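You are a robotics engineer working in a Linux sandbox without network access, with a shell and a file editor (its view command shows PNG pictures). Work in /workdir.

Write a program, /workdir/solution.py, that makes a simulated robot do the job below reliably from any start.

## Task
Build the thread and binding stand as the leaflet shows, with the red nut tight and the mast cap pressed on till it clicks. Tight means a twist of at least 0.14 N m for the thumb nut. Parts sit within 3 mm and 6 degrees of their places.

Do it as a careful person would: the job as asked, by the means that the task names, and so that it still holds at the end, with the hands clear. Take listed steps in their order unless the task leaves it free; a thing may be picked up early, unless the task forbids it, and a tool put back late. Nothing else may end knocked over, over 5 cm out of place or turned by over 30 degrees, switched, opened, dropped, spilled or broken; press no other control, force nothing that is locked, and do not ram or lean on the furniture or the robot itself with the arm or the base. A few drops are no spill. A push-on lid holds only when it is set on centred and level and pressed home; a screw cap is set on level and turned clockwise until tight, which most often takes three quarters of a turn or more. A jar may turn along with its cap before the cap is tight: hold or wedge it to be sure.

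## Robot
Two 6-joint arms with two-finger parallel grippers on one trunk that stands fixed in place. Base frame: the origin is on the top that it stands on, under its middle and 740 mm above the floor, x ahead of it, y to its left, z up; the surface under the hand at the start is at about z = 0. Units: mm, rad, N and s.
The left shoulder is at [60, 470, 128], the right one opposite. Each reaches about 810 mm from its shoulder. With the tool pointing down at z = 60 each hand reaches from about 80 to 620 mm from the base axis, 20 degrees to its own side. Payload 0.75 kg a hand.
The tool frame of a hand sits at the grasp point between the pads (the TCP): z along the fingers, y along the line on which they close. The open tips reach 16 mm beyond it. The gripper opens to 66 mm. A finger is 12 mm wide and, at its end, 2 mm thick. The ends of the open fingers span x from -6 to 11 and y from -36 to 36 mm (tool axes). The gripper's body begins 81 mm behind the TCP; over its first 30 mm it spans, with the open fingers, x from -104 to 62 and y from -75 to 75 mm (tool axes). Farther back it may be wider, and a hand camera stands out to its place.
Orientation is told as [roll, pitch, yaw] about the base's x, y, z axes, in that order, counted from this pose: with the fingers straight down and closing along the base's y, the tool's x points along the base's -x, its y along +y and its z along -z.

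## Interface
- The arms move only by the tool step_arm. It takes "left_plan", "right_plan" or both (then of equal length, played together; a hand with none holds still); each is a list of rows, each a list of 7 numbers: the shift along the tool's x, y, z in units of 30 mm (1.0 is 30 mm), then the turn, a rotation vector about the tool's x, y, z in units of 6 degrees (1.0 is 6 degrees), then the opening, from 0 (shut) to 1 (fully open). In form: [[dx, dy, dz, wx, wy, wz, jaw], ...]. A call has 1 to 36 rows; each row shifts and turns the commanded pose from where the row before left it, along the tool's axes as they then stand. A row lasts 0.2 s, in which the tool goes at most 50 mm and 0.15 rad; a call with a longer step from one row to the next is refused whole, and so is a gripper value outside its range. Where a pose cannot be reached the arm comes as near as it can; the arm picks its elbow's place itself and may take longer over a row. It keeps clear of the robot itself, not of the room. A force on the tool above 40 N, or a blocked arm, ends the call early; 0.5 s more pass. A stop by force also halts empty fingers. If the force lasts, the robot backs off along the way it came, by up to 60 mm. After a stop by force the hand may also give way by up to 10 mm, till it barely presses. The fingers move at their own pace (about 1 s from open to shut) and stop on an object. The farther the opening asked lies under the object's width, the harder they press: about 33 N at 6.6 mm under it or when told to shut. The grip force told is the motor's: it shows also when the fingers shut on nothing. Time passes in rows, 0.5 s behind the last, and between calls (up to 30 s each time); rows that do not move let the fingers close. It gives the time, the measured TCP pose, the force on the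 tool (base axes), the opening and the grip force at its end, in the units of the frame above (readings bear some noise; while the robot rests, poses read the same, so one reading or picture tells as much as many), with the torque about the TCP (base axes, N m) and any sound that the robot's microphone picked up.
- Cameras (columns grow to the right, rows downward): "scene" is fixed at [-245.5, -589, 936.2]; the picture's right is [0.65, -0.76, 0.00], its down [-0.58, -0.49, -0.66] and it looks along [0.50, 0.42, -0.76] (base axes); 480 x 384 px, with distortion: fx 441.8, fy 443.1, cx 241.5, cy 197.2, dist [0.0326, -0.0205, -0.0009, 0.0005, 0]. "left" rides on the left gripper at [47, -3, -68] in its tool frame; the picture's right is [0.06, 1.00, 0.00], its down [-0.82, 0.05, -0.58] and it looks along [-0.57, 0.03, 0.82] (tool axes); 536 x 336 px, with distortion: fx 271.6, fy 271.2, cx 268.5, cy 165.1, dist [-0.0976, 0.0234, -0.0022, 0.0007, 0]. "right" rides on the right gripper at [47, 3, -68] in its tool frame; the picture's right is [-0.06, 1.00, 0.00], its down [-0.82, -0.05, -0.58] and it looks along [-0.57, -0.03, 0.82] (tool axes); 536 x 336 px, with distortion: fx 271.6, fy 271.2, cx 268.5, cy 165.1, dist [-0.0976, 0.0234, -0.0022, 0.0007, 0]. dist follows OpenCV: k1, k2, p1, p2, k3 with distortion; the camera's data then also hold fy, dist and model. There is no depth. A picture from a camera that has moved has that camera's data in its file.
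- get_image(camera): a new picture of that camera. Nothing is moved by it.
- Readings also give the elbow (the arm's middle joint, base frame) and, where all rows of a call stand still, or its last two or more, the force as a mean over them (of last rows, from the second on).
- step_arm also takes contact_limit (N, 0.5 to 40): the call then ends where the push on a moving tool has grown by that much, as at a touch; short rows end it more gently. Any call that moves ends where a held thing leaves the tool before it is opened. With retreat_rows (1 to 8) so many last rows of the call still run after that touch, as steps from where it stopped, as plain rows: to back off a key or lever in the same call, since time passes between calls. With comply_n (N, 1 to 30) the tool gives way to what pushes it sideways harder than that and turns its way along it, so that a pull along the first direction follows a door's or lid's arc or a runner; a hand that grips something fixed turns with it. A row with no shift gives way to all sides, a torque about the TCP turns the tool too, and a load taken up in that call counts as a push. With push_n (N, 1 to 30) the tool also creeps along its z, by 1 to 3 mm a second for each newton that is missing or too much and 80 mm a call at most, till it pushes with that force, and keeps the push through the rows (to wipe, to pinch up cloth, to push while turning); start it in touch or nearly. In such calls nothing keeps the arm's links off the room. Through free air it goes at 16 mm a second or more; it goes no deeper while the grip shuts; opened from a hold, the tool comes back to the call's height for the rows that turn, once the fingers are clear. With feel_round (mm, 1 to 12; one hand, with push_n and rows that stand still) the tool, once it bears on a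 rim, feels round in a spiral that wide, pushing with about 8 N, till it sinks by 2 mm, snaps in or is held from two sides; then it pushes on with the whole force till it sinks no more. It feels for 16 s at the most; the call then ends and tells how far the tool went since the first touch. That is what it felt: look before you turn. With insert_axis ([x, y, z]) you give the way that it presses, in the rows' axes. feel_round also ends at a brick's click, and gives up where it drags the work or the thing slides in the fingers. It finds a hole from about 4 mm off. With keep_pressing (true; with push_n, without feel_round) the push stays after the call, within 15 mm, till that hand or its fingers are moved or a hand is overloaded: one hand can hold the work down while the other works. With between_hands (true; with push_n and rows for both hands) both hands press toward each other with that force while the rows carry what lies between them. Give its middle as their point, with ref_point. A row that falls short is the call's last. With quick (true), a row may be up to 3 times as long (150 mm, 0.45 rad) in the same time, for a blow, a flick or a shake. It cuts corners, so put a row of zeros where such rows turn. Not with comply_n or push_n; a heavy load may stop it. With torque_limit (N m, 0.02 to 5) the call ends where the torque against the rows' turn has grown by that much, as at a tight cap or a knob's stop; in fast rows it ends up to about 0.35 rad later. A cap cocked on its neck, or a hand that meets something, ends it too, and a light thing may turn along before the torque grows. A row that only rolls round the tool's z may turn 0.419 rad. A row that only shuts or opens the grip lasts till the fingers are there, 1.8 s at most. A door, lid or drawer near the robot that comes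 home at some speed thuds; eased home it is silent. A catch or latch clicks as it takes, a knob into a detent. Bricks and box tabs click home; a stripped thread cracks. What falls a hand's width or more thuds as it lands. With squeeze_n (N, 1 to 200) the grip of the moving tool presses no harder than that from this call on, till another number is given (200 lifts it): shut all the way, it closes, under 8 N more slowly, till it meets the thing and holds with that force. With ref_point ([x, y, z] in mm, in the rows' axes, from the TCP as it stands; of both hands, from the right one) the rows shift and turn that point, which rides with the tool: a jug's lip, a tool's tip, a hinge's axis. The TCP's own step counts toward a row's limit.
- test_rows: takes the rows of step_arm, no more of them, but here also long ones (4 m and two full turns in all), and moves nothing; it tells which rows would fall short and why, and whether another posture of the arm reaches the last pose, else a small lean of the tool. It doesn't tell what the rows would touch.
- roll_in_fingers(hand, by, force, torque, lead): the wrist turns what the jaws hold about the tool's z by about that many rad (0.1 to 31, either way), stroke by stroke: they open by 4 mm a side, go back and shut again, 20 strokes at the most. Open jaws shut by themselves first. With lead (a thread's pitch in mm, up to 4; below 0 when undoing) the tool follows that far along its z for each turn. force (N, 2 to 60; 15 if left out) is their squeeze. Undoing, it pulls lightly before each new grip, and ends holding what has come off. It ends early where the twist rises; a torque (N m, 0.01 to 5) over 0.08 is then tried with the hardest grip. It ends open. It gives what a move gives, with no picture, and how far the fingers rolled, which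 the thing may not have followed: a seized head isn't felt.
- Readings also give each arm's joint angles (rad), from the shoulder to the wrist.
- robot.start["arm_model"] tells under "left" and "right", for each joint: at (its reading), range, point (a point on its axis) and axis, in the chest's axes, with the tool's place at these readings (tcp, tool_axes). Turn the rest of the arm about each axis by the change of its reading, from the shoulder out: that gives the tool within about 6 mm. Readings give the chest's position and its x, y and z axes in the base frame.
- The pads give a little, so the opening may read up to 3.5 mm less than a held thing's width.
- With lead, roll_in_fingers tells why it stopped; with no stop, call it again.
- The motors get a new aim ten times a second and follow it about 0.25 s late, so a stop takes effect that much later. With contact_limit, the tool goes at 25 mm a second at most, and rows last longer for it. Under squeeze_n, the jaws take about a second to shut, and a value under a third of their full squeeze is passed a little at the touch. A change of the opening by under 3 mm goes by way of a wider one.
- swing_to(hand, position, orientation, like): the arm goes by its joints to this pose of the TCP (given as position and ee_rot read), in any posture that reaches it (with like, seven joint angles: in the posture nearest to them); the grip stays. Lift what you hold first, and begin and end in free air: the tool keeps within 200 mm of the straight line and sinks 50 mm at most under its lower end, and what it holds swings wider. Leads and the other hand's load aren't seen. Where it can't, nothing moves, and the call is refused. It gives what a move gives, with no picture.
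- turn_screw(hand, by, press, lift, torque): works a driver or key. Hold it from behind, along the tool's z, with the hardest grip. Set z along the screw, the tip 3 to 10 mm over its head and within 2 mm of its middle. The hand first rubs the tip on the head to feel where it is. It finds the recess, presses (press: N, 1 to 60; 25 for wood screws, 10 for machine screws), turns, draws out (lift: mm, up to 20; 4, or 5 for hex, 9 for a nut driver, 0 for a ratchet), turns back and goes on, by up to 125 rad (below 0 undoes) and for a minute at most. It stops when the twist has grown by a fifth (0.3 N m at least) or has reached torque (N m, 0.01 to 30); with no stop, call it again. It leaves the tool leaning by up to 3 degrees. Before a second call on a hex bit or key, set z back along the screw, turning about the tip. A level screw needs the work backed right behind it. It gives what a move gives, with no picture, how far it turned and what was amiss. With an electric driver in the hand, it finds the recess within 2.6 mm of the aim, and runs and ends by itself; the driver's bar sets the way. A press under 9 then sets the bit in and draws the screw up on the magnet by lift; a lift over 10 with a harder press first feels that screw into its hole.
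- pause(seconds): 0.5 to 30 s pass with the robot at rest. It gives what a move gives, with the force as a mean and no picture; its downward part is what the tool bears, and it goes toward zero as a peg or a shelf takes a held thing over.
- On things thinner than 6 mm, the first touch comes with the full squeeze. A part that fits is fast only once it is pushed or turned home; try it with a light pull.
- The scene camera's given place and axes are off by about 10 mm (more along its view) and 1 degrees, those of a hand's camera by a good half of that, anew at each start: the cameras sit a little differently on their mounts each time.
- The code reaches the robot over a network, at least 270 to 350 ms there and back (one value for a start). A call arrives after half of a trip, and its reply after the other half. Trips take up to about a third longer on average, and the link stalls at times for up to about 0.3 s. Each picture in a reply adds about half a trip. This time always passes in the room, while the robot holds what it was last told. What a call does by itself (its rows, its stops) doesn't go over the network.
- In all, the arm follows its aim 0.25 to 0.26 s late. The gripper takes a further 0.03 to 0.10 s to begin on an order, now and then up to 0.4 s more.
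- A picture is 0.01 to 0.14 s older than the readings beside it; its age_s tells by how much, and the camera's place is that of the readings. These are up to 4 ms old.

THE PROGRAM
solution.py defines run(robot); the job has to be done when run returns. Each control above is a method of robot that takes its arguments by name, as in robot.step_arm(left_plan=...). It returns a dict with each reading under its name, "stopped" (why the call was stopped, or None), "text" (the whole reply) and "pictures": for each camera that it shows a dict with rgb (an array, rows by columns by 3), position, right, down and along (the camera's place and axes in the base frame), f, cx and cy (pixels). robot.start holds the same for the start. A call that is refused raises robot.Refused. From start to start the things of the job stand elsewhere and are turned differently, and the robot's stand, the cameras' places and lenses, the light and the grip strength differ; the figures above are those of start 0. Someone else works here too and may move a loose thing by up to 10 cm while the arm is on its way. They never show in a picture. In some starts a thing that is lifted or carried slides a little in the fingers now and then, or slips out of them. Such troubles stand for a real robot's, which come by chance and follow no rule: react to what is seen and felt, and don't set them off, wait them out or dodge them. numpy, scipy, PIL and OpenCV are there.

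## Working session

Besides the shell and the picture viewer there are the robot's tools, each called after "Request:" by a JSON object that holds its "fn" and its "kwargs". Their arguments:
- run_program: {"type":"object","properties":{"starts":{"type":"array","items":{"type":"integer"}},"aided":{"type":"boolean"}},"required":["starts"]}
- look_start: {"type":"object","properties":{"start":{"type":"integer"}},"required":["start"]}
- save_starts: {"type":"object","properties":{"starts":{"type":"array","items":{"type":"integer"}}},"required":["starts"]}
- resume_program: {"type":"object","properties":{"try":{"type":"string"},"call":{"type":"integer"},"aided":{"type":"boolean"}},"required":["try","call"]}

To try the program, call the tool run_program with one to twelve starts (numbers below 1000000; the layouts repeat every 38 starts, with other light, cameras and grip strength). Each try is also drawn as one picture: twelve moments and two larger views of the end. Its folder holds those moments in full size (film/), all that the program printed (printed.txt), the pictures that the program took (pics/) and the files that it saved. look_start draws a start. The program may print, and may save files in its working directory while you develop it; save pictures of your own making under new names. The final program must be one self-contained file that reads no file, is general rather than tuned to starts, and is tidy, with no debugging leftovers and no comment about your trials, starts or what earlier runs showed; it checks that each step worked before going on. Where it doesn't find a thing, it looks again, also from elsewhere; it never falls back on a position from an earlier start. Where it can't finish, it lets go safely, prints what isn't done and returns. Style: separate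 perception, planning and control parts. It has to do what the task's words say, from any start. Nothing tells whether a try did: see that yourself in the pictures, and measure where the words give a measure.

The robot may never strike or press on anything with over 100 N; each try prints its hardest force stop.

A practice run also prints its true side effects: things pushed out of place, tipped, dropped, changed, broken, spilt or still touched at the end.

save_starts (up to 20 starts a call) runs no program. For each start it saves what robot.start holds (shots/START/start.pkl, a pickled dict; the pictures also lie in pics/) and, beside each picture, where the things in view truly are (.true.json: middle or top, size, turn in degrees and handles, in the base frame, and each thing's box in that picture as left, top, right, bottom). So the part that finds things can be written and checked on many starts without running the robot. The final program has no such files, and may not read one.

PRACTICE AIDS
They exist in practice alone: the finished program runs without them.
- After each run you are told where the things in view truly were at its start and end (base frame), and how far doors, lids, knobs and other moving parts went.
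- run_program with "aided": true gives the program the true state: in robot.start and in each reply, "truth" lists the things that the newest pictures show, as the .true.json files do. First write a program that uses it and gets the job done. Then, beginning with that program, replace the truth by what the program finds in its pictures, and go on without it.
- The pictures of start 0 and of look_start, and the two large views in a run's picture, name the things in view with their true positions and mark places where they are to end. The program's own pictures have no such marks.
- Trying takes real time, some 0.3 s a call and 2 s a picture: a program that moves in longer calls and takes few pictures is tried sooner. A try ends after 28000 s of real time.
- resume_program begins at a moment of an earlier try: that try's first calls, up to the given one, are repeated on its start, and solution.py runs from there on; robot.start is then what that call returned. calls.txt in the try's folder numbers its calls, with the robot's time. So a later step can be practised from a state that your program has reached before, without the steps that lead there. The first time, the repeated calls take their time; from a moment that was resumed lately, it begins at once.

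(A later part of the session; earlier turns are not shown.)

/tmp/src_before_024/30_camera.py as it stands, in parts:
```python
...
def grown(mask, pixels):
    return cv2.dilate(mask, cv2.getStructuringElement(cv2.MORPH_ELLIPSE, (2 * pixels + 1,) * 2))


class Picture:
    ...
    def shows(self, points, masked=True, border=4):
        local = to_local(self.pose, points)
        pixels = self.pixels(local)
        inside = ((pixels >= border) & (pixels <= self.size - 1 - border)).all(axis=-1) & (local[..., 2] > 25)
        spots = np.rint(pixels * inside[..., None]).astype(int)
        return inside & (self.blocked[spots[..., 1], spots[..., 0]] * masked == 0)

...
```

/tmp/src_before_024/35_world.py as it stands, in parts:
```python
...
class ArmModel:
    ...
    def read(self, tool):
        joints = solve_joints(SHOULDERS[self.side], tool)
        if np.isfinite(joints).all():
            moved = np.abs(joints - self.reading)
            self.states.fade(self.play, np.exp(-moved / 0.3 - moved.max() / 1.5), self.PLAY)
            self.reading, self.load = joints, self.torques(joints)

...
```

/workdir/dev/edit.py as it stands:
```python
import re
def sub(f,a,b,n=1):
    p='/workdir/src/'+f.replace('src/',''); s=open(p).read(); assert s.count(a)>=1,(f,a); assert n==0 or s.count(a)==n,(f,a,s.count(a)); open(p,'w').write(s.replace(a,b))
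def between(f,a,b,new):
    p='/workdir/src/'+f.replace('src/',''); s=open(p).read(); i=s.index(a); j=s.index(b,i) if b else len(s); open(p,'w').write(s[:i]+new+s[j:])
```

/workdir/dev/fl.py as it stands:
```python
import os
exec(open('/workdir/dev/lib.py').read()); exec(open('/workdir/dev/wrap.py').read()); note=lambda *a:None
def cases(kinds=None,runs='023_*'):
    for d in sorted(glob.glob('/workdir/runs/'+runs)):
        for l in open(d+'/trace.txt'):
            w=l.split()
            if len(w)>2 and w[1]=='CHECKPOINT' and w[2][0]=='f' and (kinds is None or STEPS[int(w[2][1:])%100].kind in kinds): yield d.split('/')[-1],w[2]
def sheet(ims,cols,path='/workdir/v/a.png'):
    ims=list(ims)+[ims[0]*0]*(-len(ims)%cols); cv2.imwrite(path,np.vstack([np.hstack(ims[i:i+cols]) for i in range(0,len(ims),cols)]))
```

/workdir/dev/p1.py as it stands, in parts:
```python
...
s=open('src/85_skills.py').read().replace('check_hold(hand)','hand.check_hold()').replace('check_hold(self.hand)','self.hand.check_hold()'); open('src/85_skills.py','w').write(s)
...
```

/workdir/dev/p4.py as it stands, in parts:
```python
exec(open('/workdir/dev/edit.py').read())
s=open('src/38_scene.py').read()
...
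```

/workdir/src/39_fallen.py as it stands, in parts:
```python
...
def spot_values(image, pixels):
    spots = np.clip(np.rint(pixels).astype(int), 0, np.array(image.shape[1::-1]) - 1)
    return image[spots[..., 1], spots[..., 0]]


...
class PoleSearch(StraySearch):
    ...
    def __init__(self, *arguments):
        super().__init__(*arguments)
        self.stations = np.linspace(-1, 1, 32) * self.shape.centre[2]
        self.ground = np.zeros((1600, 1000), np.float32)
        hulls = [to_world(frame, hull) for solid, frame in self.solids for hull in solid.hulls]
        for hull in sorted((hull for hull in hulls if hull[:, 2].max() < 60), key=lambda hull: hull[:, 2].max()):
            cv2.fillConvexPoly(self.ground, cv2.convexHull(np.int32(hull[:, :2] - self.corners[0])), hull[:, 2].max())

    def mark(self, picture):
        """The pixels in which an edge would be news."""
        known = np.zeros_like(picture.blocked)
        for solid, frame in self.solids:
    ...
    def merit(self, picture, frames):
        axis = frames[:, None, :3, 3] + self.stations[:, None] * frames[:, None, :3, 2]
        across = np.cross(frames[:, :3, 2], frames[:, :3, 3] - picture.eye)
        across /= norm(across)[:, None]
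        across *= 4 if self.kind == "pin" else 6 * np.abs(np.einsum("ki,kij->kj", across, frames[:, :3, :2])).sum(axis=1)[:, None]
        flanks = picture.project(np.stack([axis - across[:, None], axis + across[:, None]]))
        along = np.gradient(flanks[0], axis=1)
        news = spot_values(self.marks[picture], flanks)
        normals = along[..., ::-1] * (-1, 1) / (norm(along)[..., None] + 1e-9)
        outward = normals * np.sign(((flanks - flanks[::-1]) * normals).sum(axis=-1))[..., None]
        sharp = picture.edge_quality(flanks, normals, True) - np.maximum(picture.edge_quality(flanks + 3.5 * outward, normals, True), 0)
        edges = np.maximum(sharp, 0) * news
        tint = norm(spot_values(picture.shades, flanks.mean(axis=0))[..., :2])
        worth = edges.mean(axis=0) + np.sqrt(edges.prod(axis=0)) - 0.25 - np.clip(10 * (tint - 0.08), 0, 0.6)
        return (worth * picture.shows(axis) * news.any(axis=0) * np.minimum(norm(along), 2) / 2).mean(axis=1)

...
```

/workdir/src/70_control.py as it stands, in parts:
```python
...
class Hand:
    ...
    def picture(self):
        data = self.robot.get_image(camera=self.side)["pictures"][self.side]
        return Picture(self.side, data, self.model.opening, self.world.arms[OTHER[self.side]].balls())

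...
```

View /workdir/v/a.png

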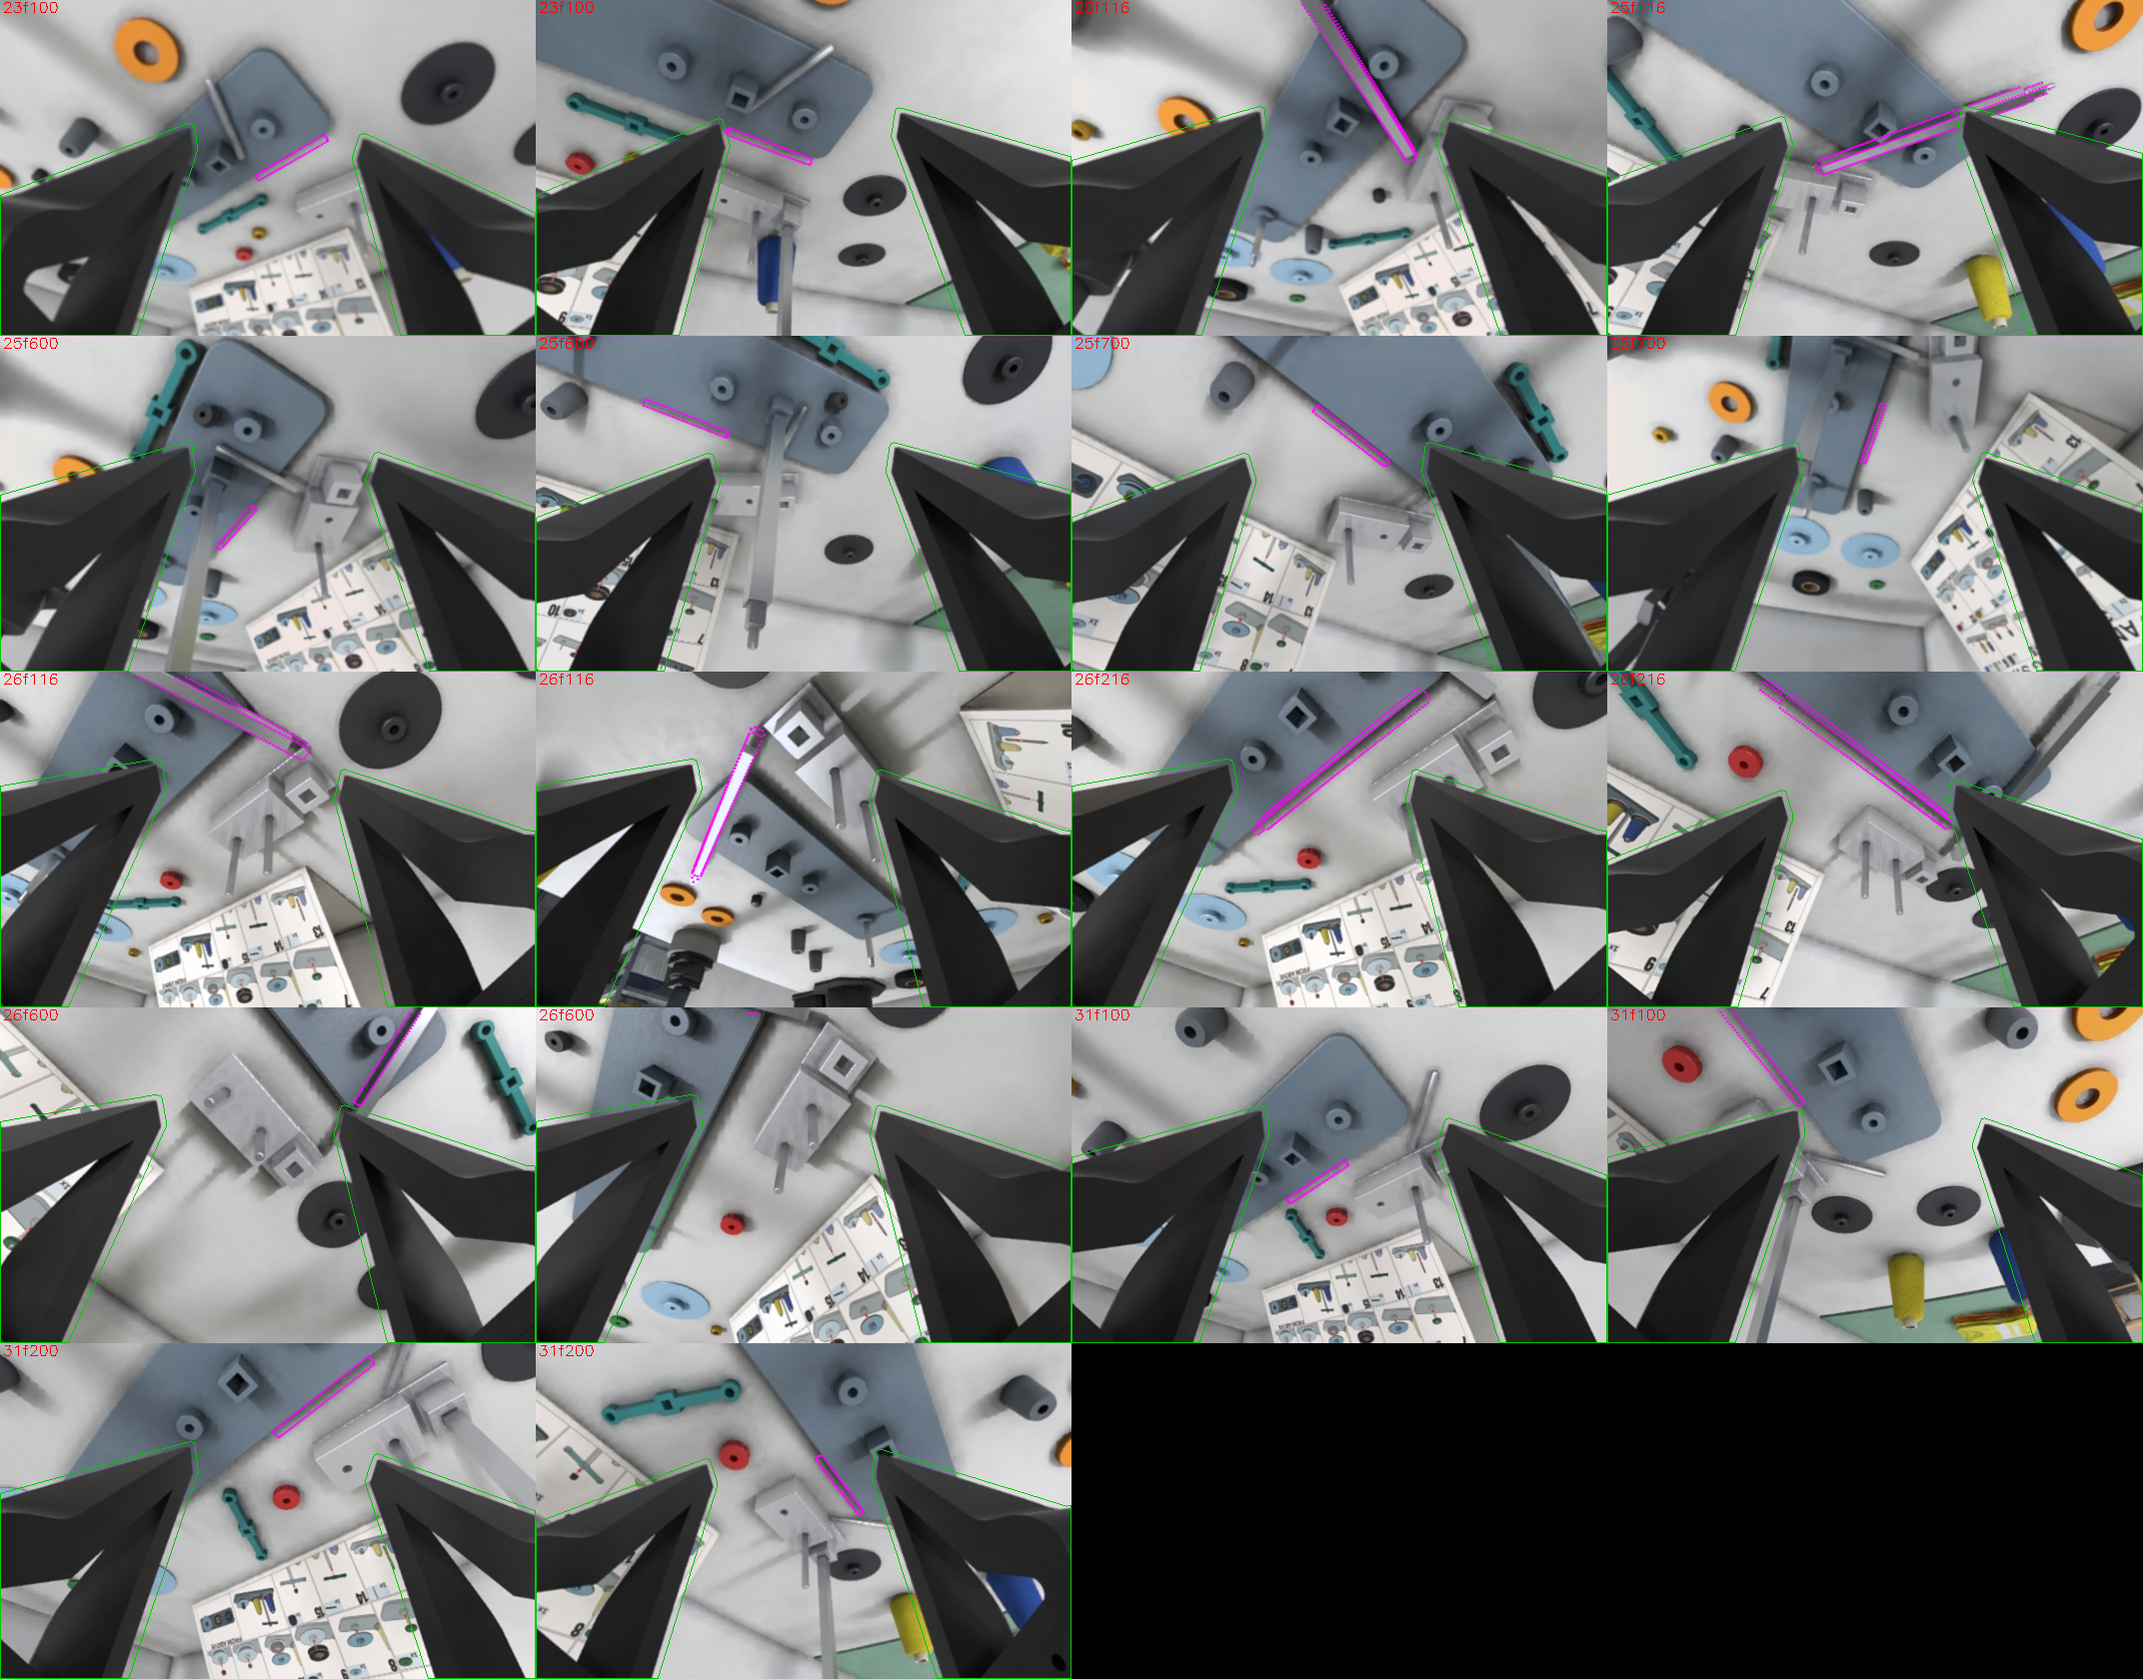

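View /workdir/v/b.png

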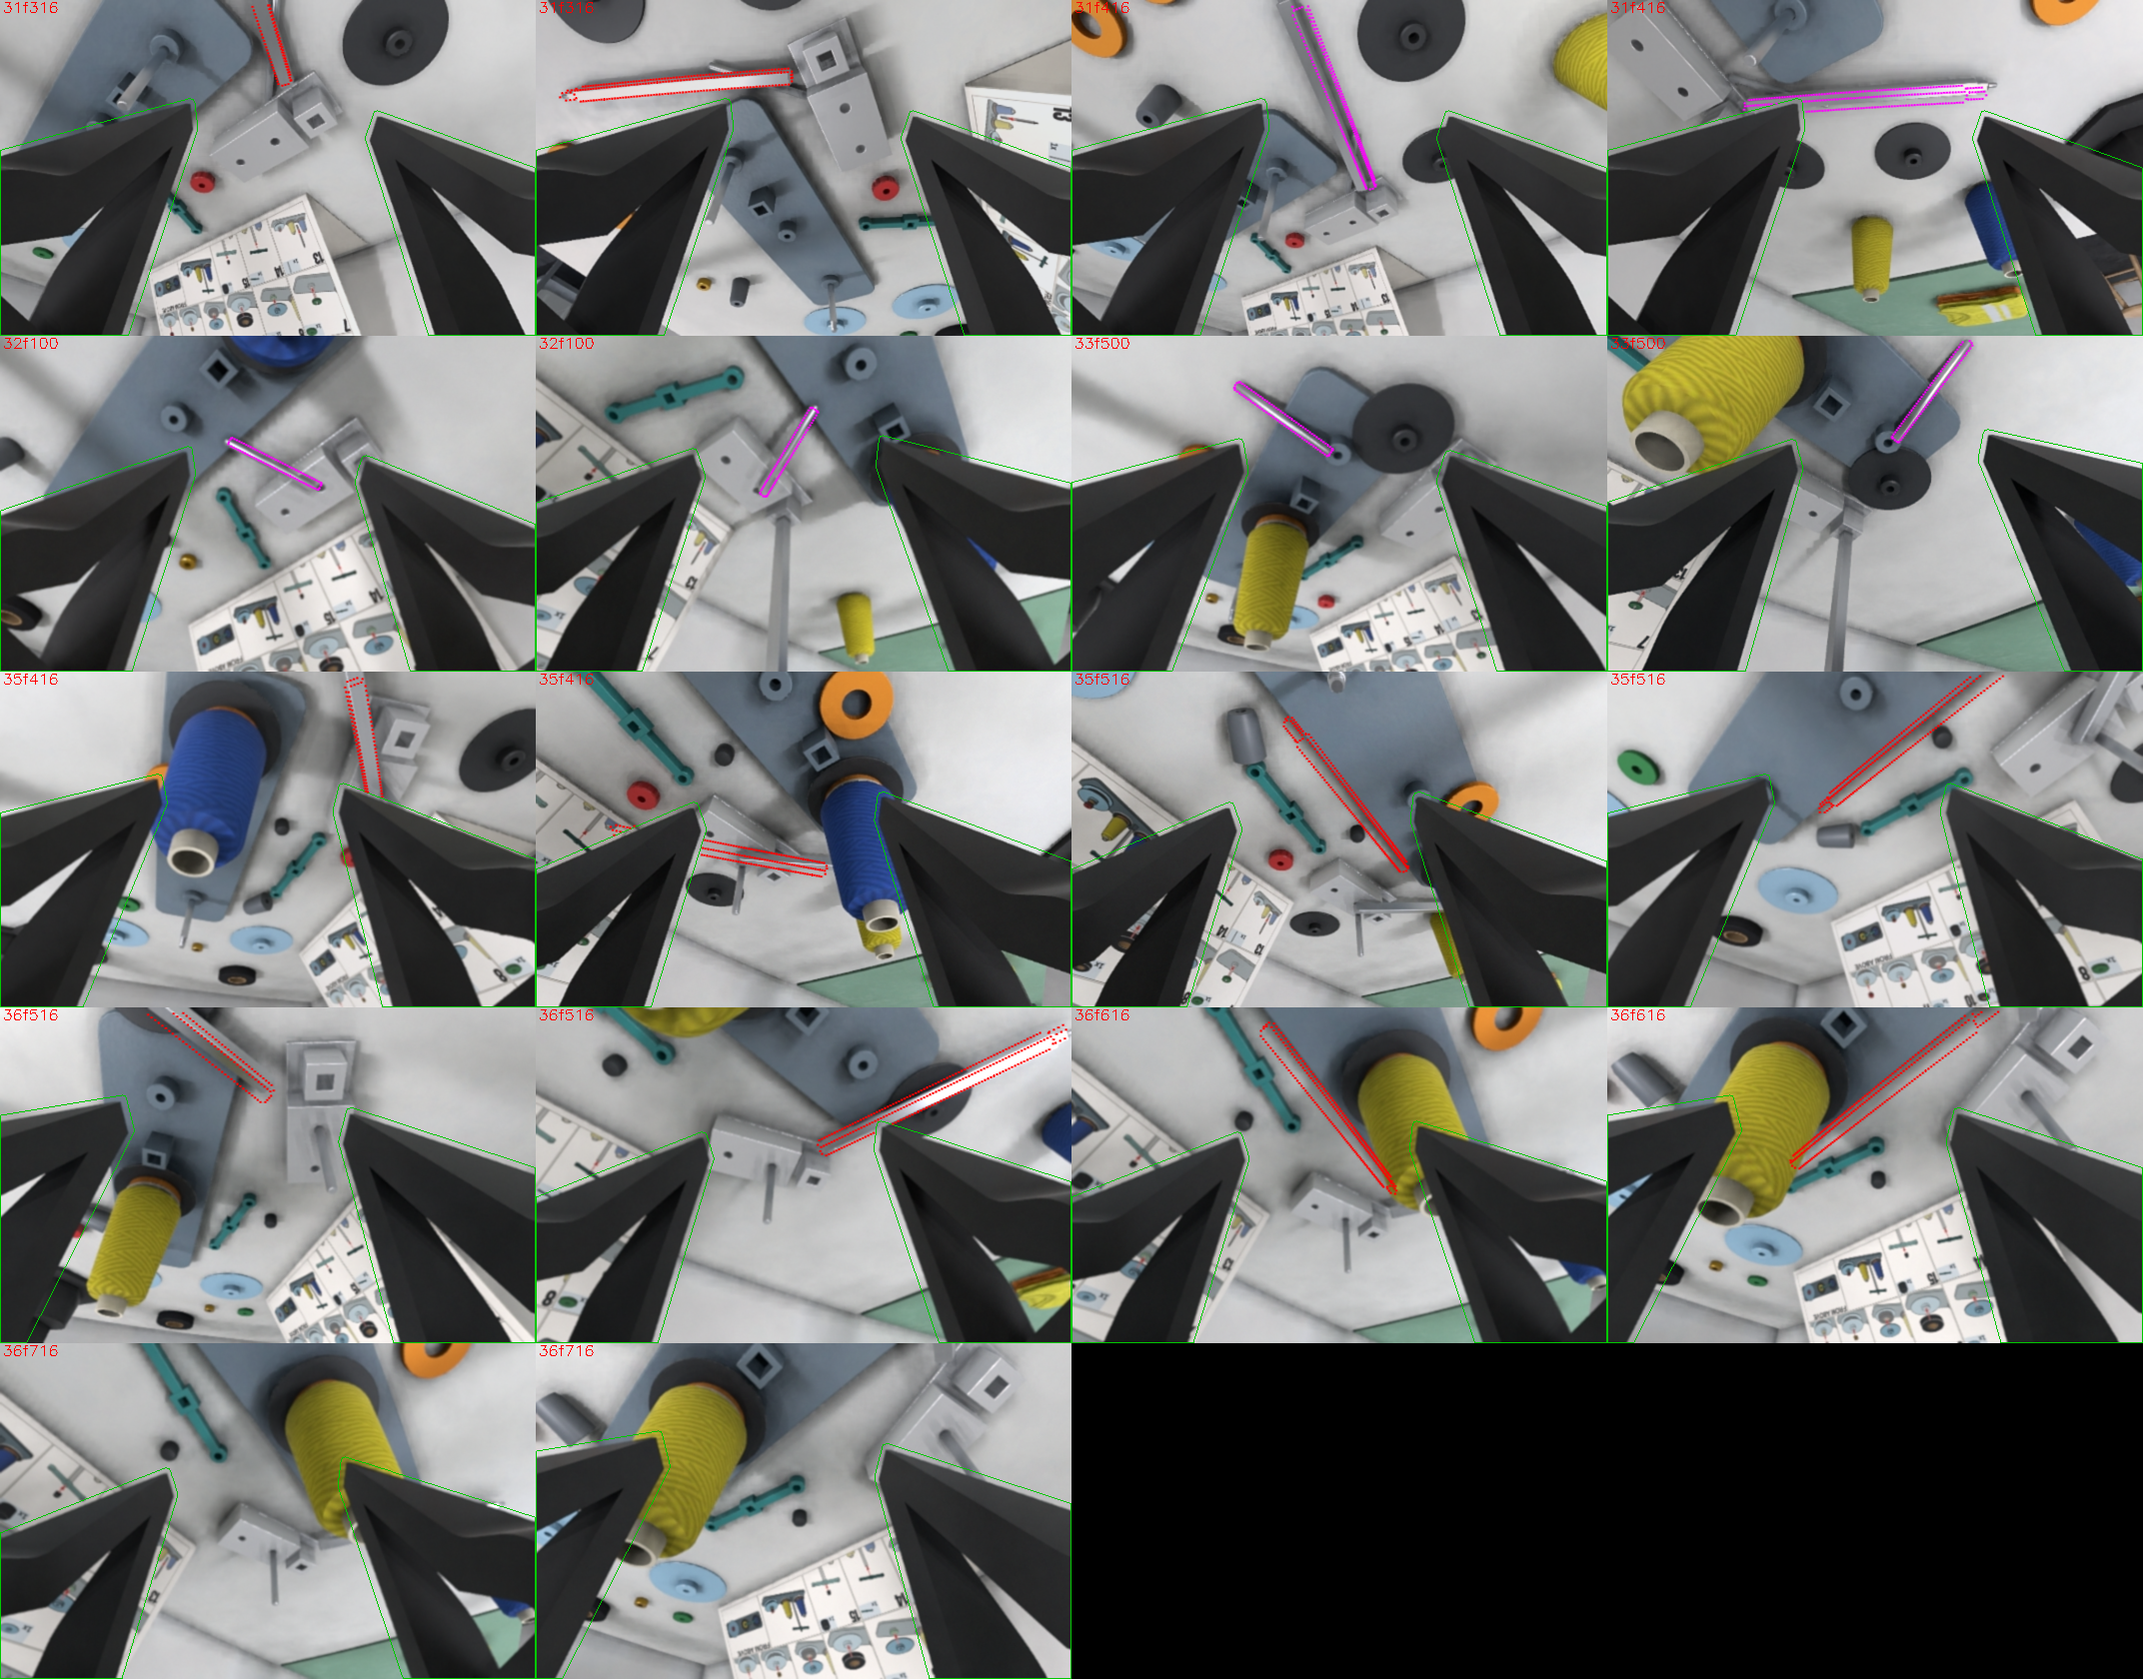

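```bash
cd /workdir; export OMP_NUM_THREADS=1 OPENBLAS_NUM_THREADS=1; cat > /tmp/ed.py <<'EOF'
exec(open('/workdir/dev/edit.py').read())
sub('39_fallen.py','''hull[:, 2].max())

    def mark(self, picture):
        """The pixels in which''','''hull[:, 2].max())
        top, bottom = grown(self.ground, 16), -grown(-self.ground, 5)
        self.shaded = np.where(top - bottom > 8, top + 7, 0)        # up to where a rim and its shadow look like a pole

    def mark(self, picture):
        """The pixels in which''')
sub('39_fallen.py','''        return (worth * picture.shows(axis) * news.any(axis=0)''','''        clear = axis[..., 2] > spot_values(self.shaded, axis[..., :2] - self.corners[0])
        return (worth * picture.shows(axis) * clear * news.any(axis=0)''')
EOF
python /tmp/ed.py; (N=1 COLS=4 python dev/f3.py pin,mast > /tmp/o1 & RUNS='023_*' N=1 COLS=4 OUT=b python dev/f3.py pin,mast > /tmp/o2; wait); cat /tmp/o1 /tmp/o2; python -c "
import cv2
for n in 'ab':
    i=cv2.imread('/workdir/v/%s.png'%n); cv2.imwrite('/workdir/v/%s.png'%n,cv2.resize(i,None,fx=.7,fy=.7,interpolation=cv2.INTER_AREA))"
```

```text
start23 f100 pin 3 -> (False, array([535., 318.,   4.]), array([ 0.75, -0.66, -0.  ])) [0.86 0.77 0.69] [0.13 0.13] 8.6
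start25 f116 mast 3 -> (False, array([285.,  78.,  21.]), array([-0.92,  0.4 ,  0.  ])) [1.1  1.08 1.08] [0.62 0.61] 9.5
start25 f600 pin 3 -> (False, array([ 373., -101.,    4.]), array([ 0.01, -1.  ,  0.  ])) [1.03 0.92 0.89] [0.32 0.32] 9.5
start25 f700 pin 3 -> (False, array([362., -23.,  26.]), array([-0.02,  1.  , -0.01])) [0.94 0.66 0.63] [0.4  0.39] 7.5
start26 f116 mast 3 -> (True, array([328., 173.,  21.]), array([-0.94, -0.33, -0.  ])) [1.53 1.52 1.18] [0.66 0.64] 10.5
start26 f216 mast 3 -> None [0.54 0.53 0.49] [0.58 0.51] 8.2
start26 f600 pin 3 -> (False, array([352., 167.,  42.]), array([-0.81, -0.45,  0.38])) [1.47 1.27 1.25] [0.39 0.38] 7.8
start31 f100 pin 3 -> (False, array([410., 207.,   4.]), array([-0.72,  0.69,  0.  ])) [0.91 0.91 0.68] [0.46 0.46] 8.3
start31 f200 pin 3 -> (False, array([409., 208.,   4.]), array([-0.71,  0.71,  0.  ])) [1.31 1.31 1.04] [0.53 0.52] 7.7
start31 f316 mast 3 -> (False, array([353., 233.,   6.]), array([-0.92,  0.39,  0.  ])) [1.16 1.15 0.85] [0.44 0.43] 7.9
start31 f416 mast 3 -> (True, array([330., 253.,   6.]), array([-0.93,  0.37, -0.  ])) [1.54 1.52 1.05] [0.39 0.37] 10.3
start32 f100 pin 3 -> (False, array([389., 108.,  28.]), array([0.9 , 0.4 , 0.19])) [1.25 1.24 1.08] [0.44 0.44] 7.3
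start33 f500 pin 3 -> (False, array([276.,  92.,  20.]), array([0.94, 0.05, 0.33])) [0.99 0.98 0.67] [0.57 0.56] 8.6
start35 f416 mast 3 -> None [0.59 0.58 0.55] [0.39 0.39] 8.1
start35 f516 mast 3 -> None [0.43 0.42 0.37] [0.3  0.26] 10.0
start36 f516 mast 3 -> (False, array([266., 173.,  31.]), array([-0.93,  0.35, -0.13])) [1.07 0.94 0.81] [0.27 0.25] 9.7
start36 f616 mast 3 -> None [0.3  0.3  0.12] [0.21 0.08] 7.7
start36 f716 mast 3 -> None [0.52 0.52 0.44] [0.28 0.19] 8.9
start12 f16 mast 2 -> (False, array([316.,  65.,  21.]), array([-0.89, -0.46, -0.  ])) [0.98 0.97 0.75] [0.65 0.58] 6.8
start16 f0 pin 2 -> (False, array([329., 126.,  60.]), array([-0.28, -0.71,  0.64])) [0.96 0.91 0.91] [0.36 0.34] 4.6
start16 f1 pin 2 -> (False, array([395.,  30.,  16.]), array([0.77, 0.6 , 0.23])) [0.84 0.82 0.77] [0.36 0.36] 5.2
start16 f16 mast 2 -> (False, array([242., -23.,  21.]), array([-0.93, -0.36,  0.  ])) [0.77 0.77 0.54] [0.6  0.56] 5.2
start17 f1 pin 2 -> (True, array([419., -17.,   4.]), array([ 0.02, -1.  ,  0.  ])) [1.18 0.8  0.53] [0.33 0.32] 4.7
start17 f16 mast 2 -> (False, array([355.,  64.,  27.]), array([-0.9 , -0.44, -0.09])) [0.84 0.83 0.54] [0.48 0.41] 5.2
start18 f0 pin 3 -> (False, array([413.,  23.,  27.]), array([-0.77,  0.62, -0.17])) [1.42 1.41 1.33] [0.44 0.43] 11.1
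start18 f1 pin 2 -> (False, array([419.,  19.,  28.]), array([ 0.78, -0.6 ,  0.19])) [0.82 0.82 0.82] [0.44 0.44] 4.5
start18 f16 mast 2 -> None [0.54 0.52 0.51] [0.35 0.32] 5.0
start22 f0 pin 2 -> (True, array([505.,  48.,  51.]), array([-0.17, -0.02,  0.98])) [1.15 0.91 0.9 ] [0.21 0.21] 5.3
start22 f16 mast 2 -> (True, array([600., 136.,  16.]), array([-0.77, -0.63, -0.08])) [1.01 0.99 0.92] [0.19 0.  ] 6.2
start28 f0 pin 2 -> (False, array([484., 102.,  74.]), array([-0.05, -0.01,  1.  ])) [0.91 0.79 0.67] [0.31 0.25] 4.5
start28 f1 pin 2 -> (True, array([349., -74.,  28.]), array([ 0.08, -0.98, -0.19])) [1.34 1.33 0.75] [0.64 0.64] 4.3
start28 f16 mast 2 -> None [0.37 0.34 0.31] [0.16 0.15] 4.7
start5 f0 pin 2 -> (False, array([497., 127.,  53.]), array([0.66, 0.36, 0.66])) [0.67 0.61 0.51] [0. 0.] 5.1
start5 f16 mast 2 -> (False, array([395.,  19.,  29.]), array([-0.32, -0.95, -0.06])) [0.77 0.76 0.51] [0.34 0.34] 6.7
start6 f0 pin 3 -> (False, array([386.,  52.,  19.]), array([ 0.92, -0.39, -0.  ])) [1.29 1.28 0.94] [0.62 0.62] 10.5
start6 f1 pin 3 -> (False, array([386.,  52.,  19.]), array([-0.92,  0.39, -0.  ])) [1.35 1.29 1.27] [0.57 0.57] 7.4
start6 f16 mast 2 -> (False, array([ 394., -132.,   22.]), array([ 0.03, -1.  , -0.  ])) [0.76 0.7  0.65] [0.31 0.28] 4.3
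start8 f0 pin 2 -> (False, array([461., 141.,  62.]), array([-0.02, -0.01,  1.  ])) [0.79 0.71 0.67] [0.24 0.21] 5.2
```

View /workdir/v/a.png

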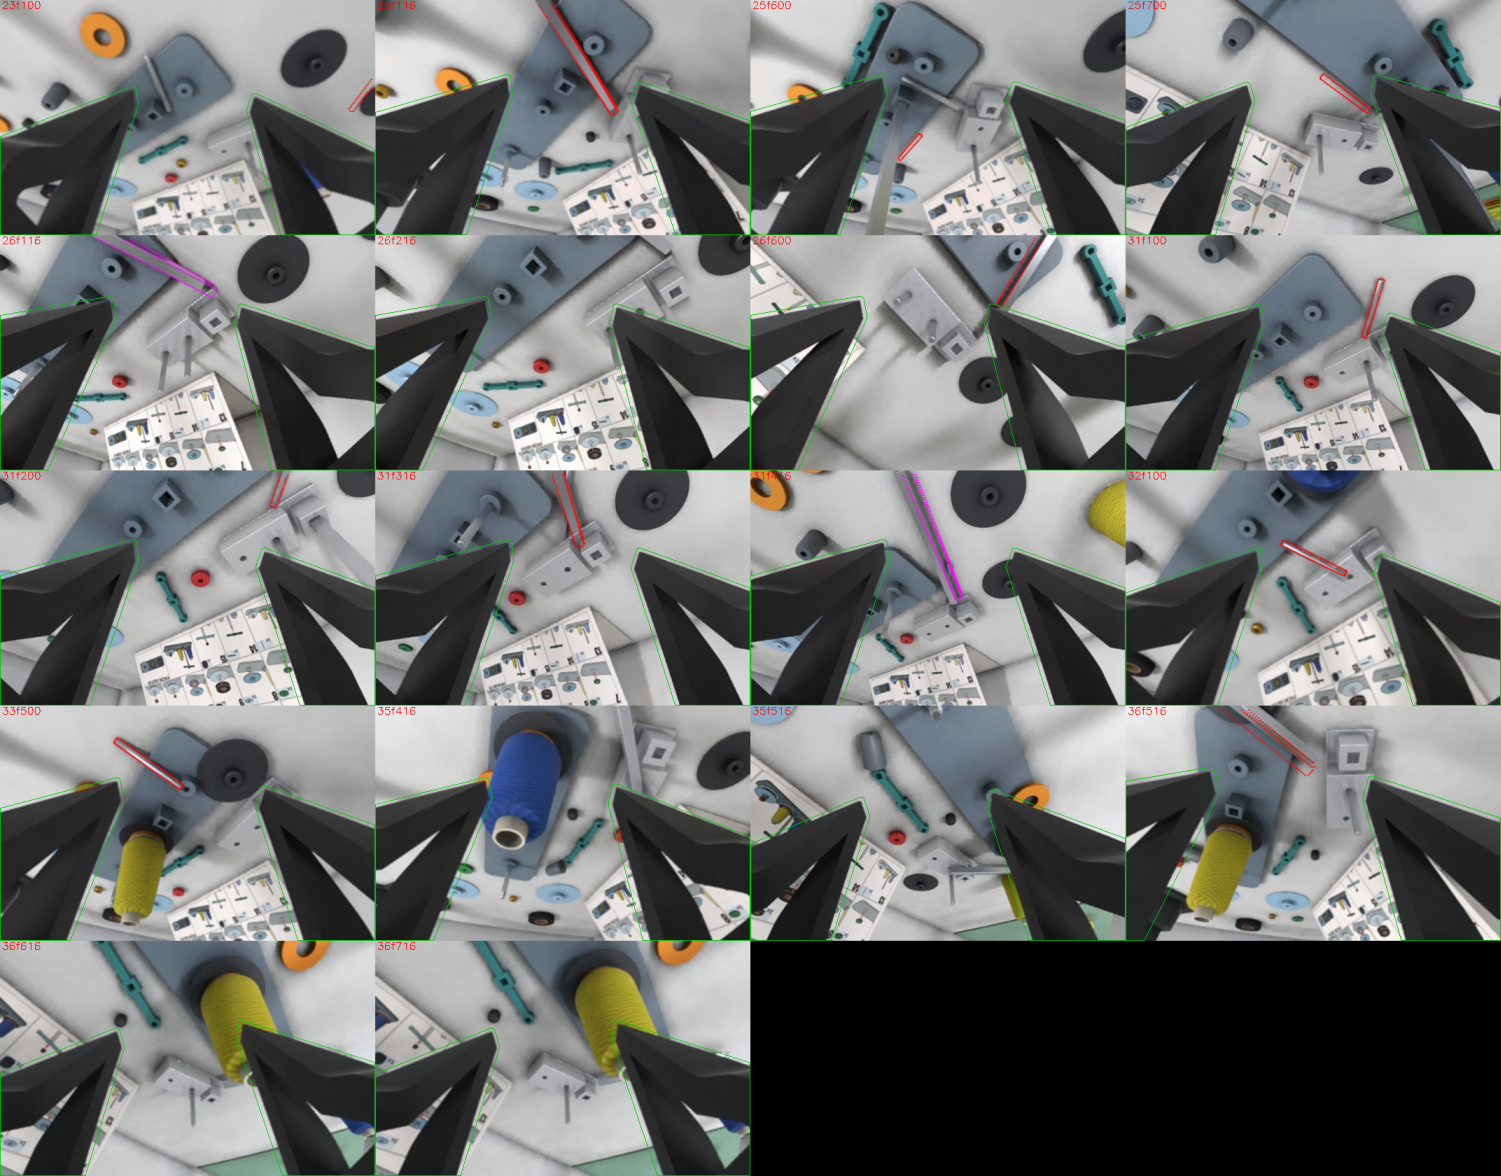

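View /workdir/v/b.png

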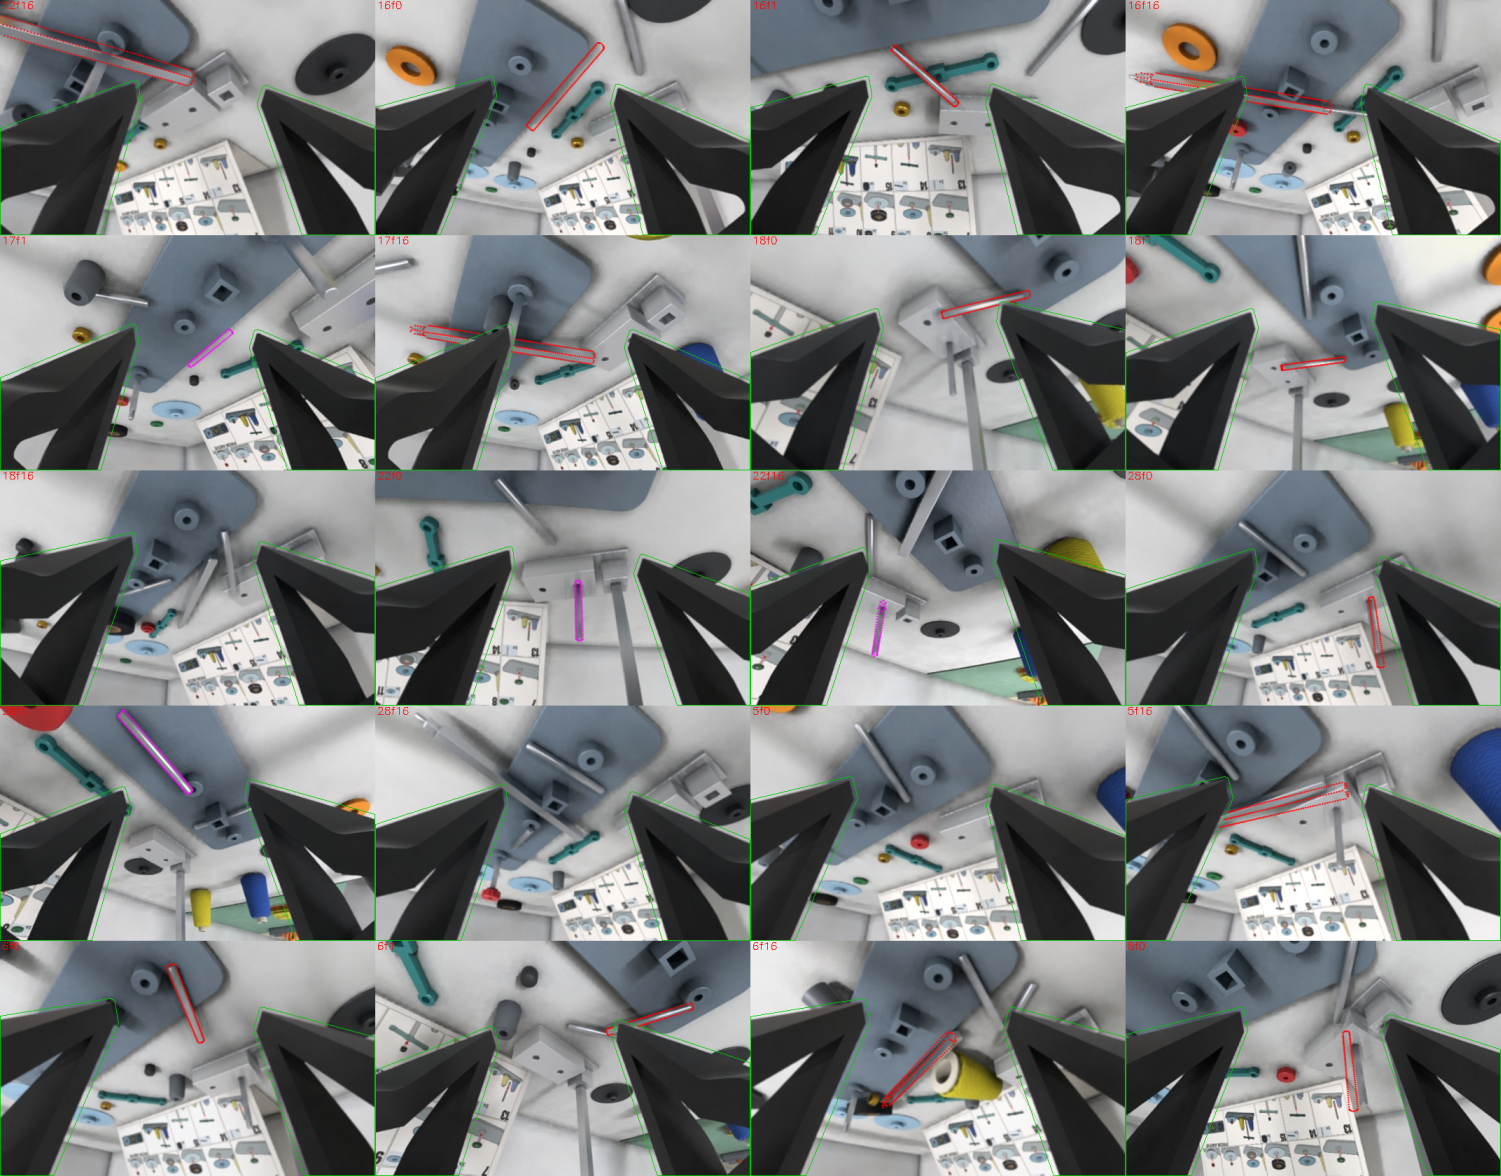

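```bash
cd /workdir; export OMP_NUM_THREADS=1 OPENBLAS_NUM_THREADS=1; sed -n 78,94p src/20_shapes.py; M=1 python dev/f3.py pin,mast 23f100,25f600 & M=1 RUNS='023_*' OUT=b python dev/f3.py pin 22f0; wait; python -c "
import cv2,numpy as np
cv2.imwrite('/workdir/v/a.png',np.vstack([cv2.imread('/workdir/v/%s.png'%n) for n in 'ab']))"
```

```text
        return self

    def hides(self, points, eye, margin=0.12, span=(0.0, 1.0)):
        """Which points have a solid, shrunk by the margin, on their way to the eye."""
        way = eye - points
        way = np.where(np.abs(way) < 1e-9, 1e-9, way)
        x, y, z0, r0, z1, r1 = self.rounds.T[:, :, None]
        ends = np.stack([z0 + margin - points[:, 2], z1 - margin - points[:, 2]]) / way[:, 2]
        first, last = np.maximum(ends.min(axis=0), span[0]), np.minimum(ends.max(axis=0), span[1])
        slope = (r1 - r0) / (z1 - z0)
        dx, dy, radius = points[:, 0] - x, points[:, 1] - y, r0 - margin + slope * (points[:, 2] - z0)
        a = way[:, 0] ** 2 + way[:, 1] ** 2 - (slope * way[:, 2]) ** 2
        b = dx * way[:, 0] + dy * way[:, 1] - radius * slope * way[:, 2]
        c = dx ** 2 + dy ** 2 - radius ** 2
        nearest = np.clip(-b / np.where(np.abs(a) < 1e-9, 1e-9, a), first, last)
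        depth = np.minimum.reduce([a * t * t + 2 * b * t + c for t in (first, last, nearest)])
        ends = np.stack([self.boxes[:, None, :3] + margin - points,
start22 f0 pin 2 -> (True, array([505.,  48.,  51.]), array([-0.17, -0.02,  0.98])) [1.15 0.91 0.9 ] [0.21 0.21] 5.1
start23 f100 pin 3 -> (False, array([535., 318.,   4.]), array([ 0.75, -0.66, -0.  ])) [0.86 0.77 0.69] [0.13 0.13] 8.2
start25 f600 pin 3 -> (False, array([ 373., -101.,    4.]), array([ 0.01, -1.  ,  0.  ])) [1.03 0.92 0.89] [0.32 0.32] 11.2
```

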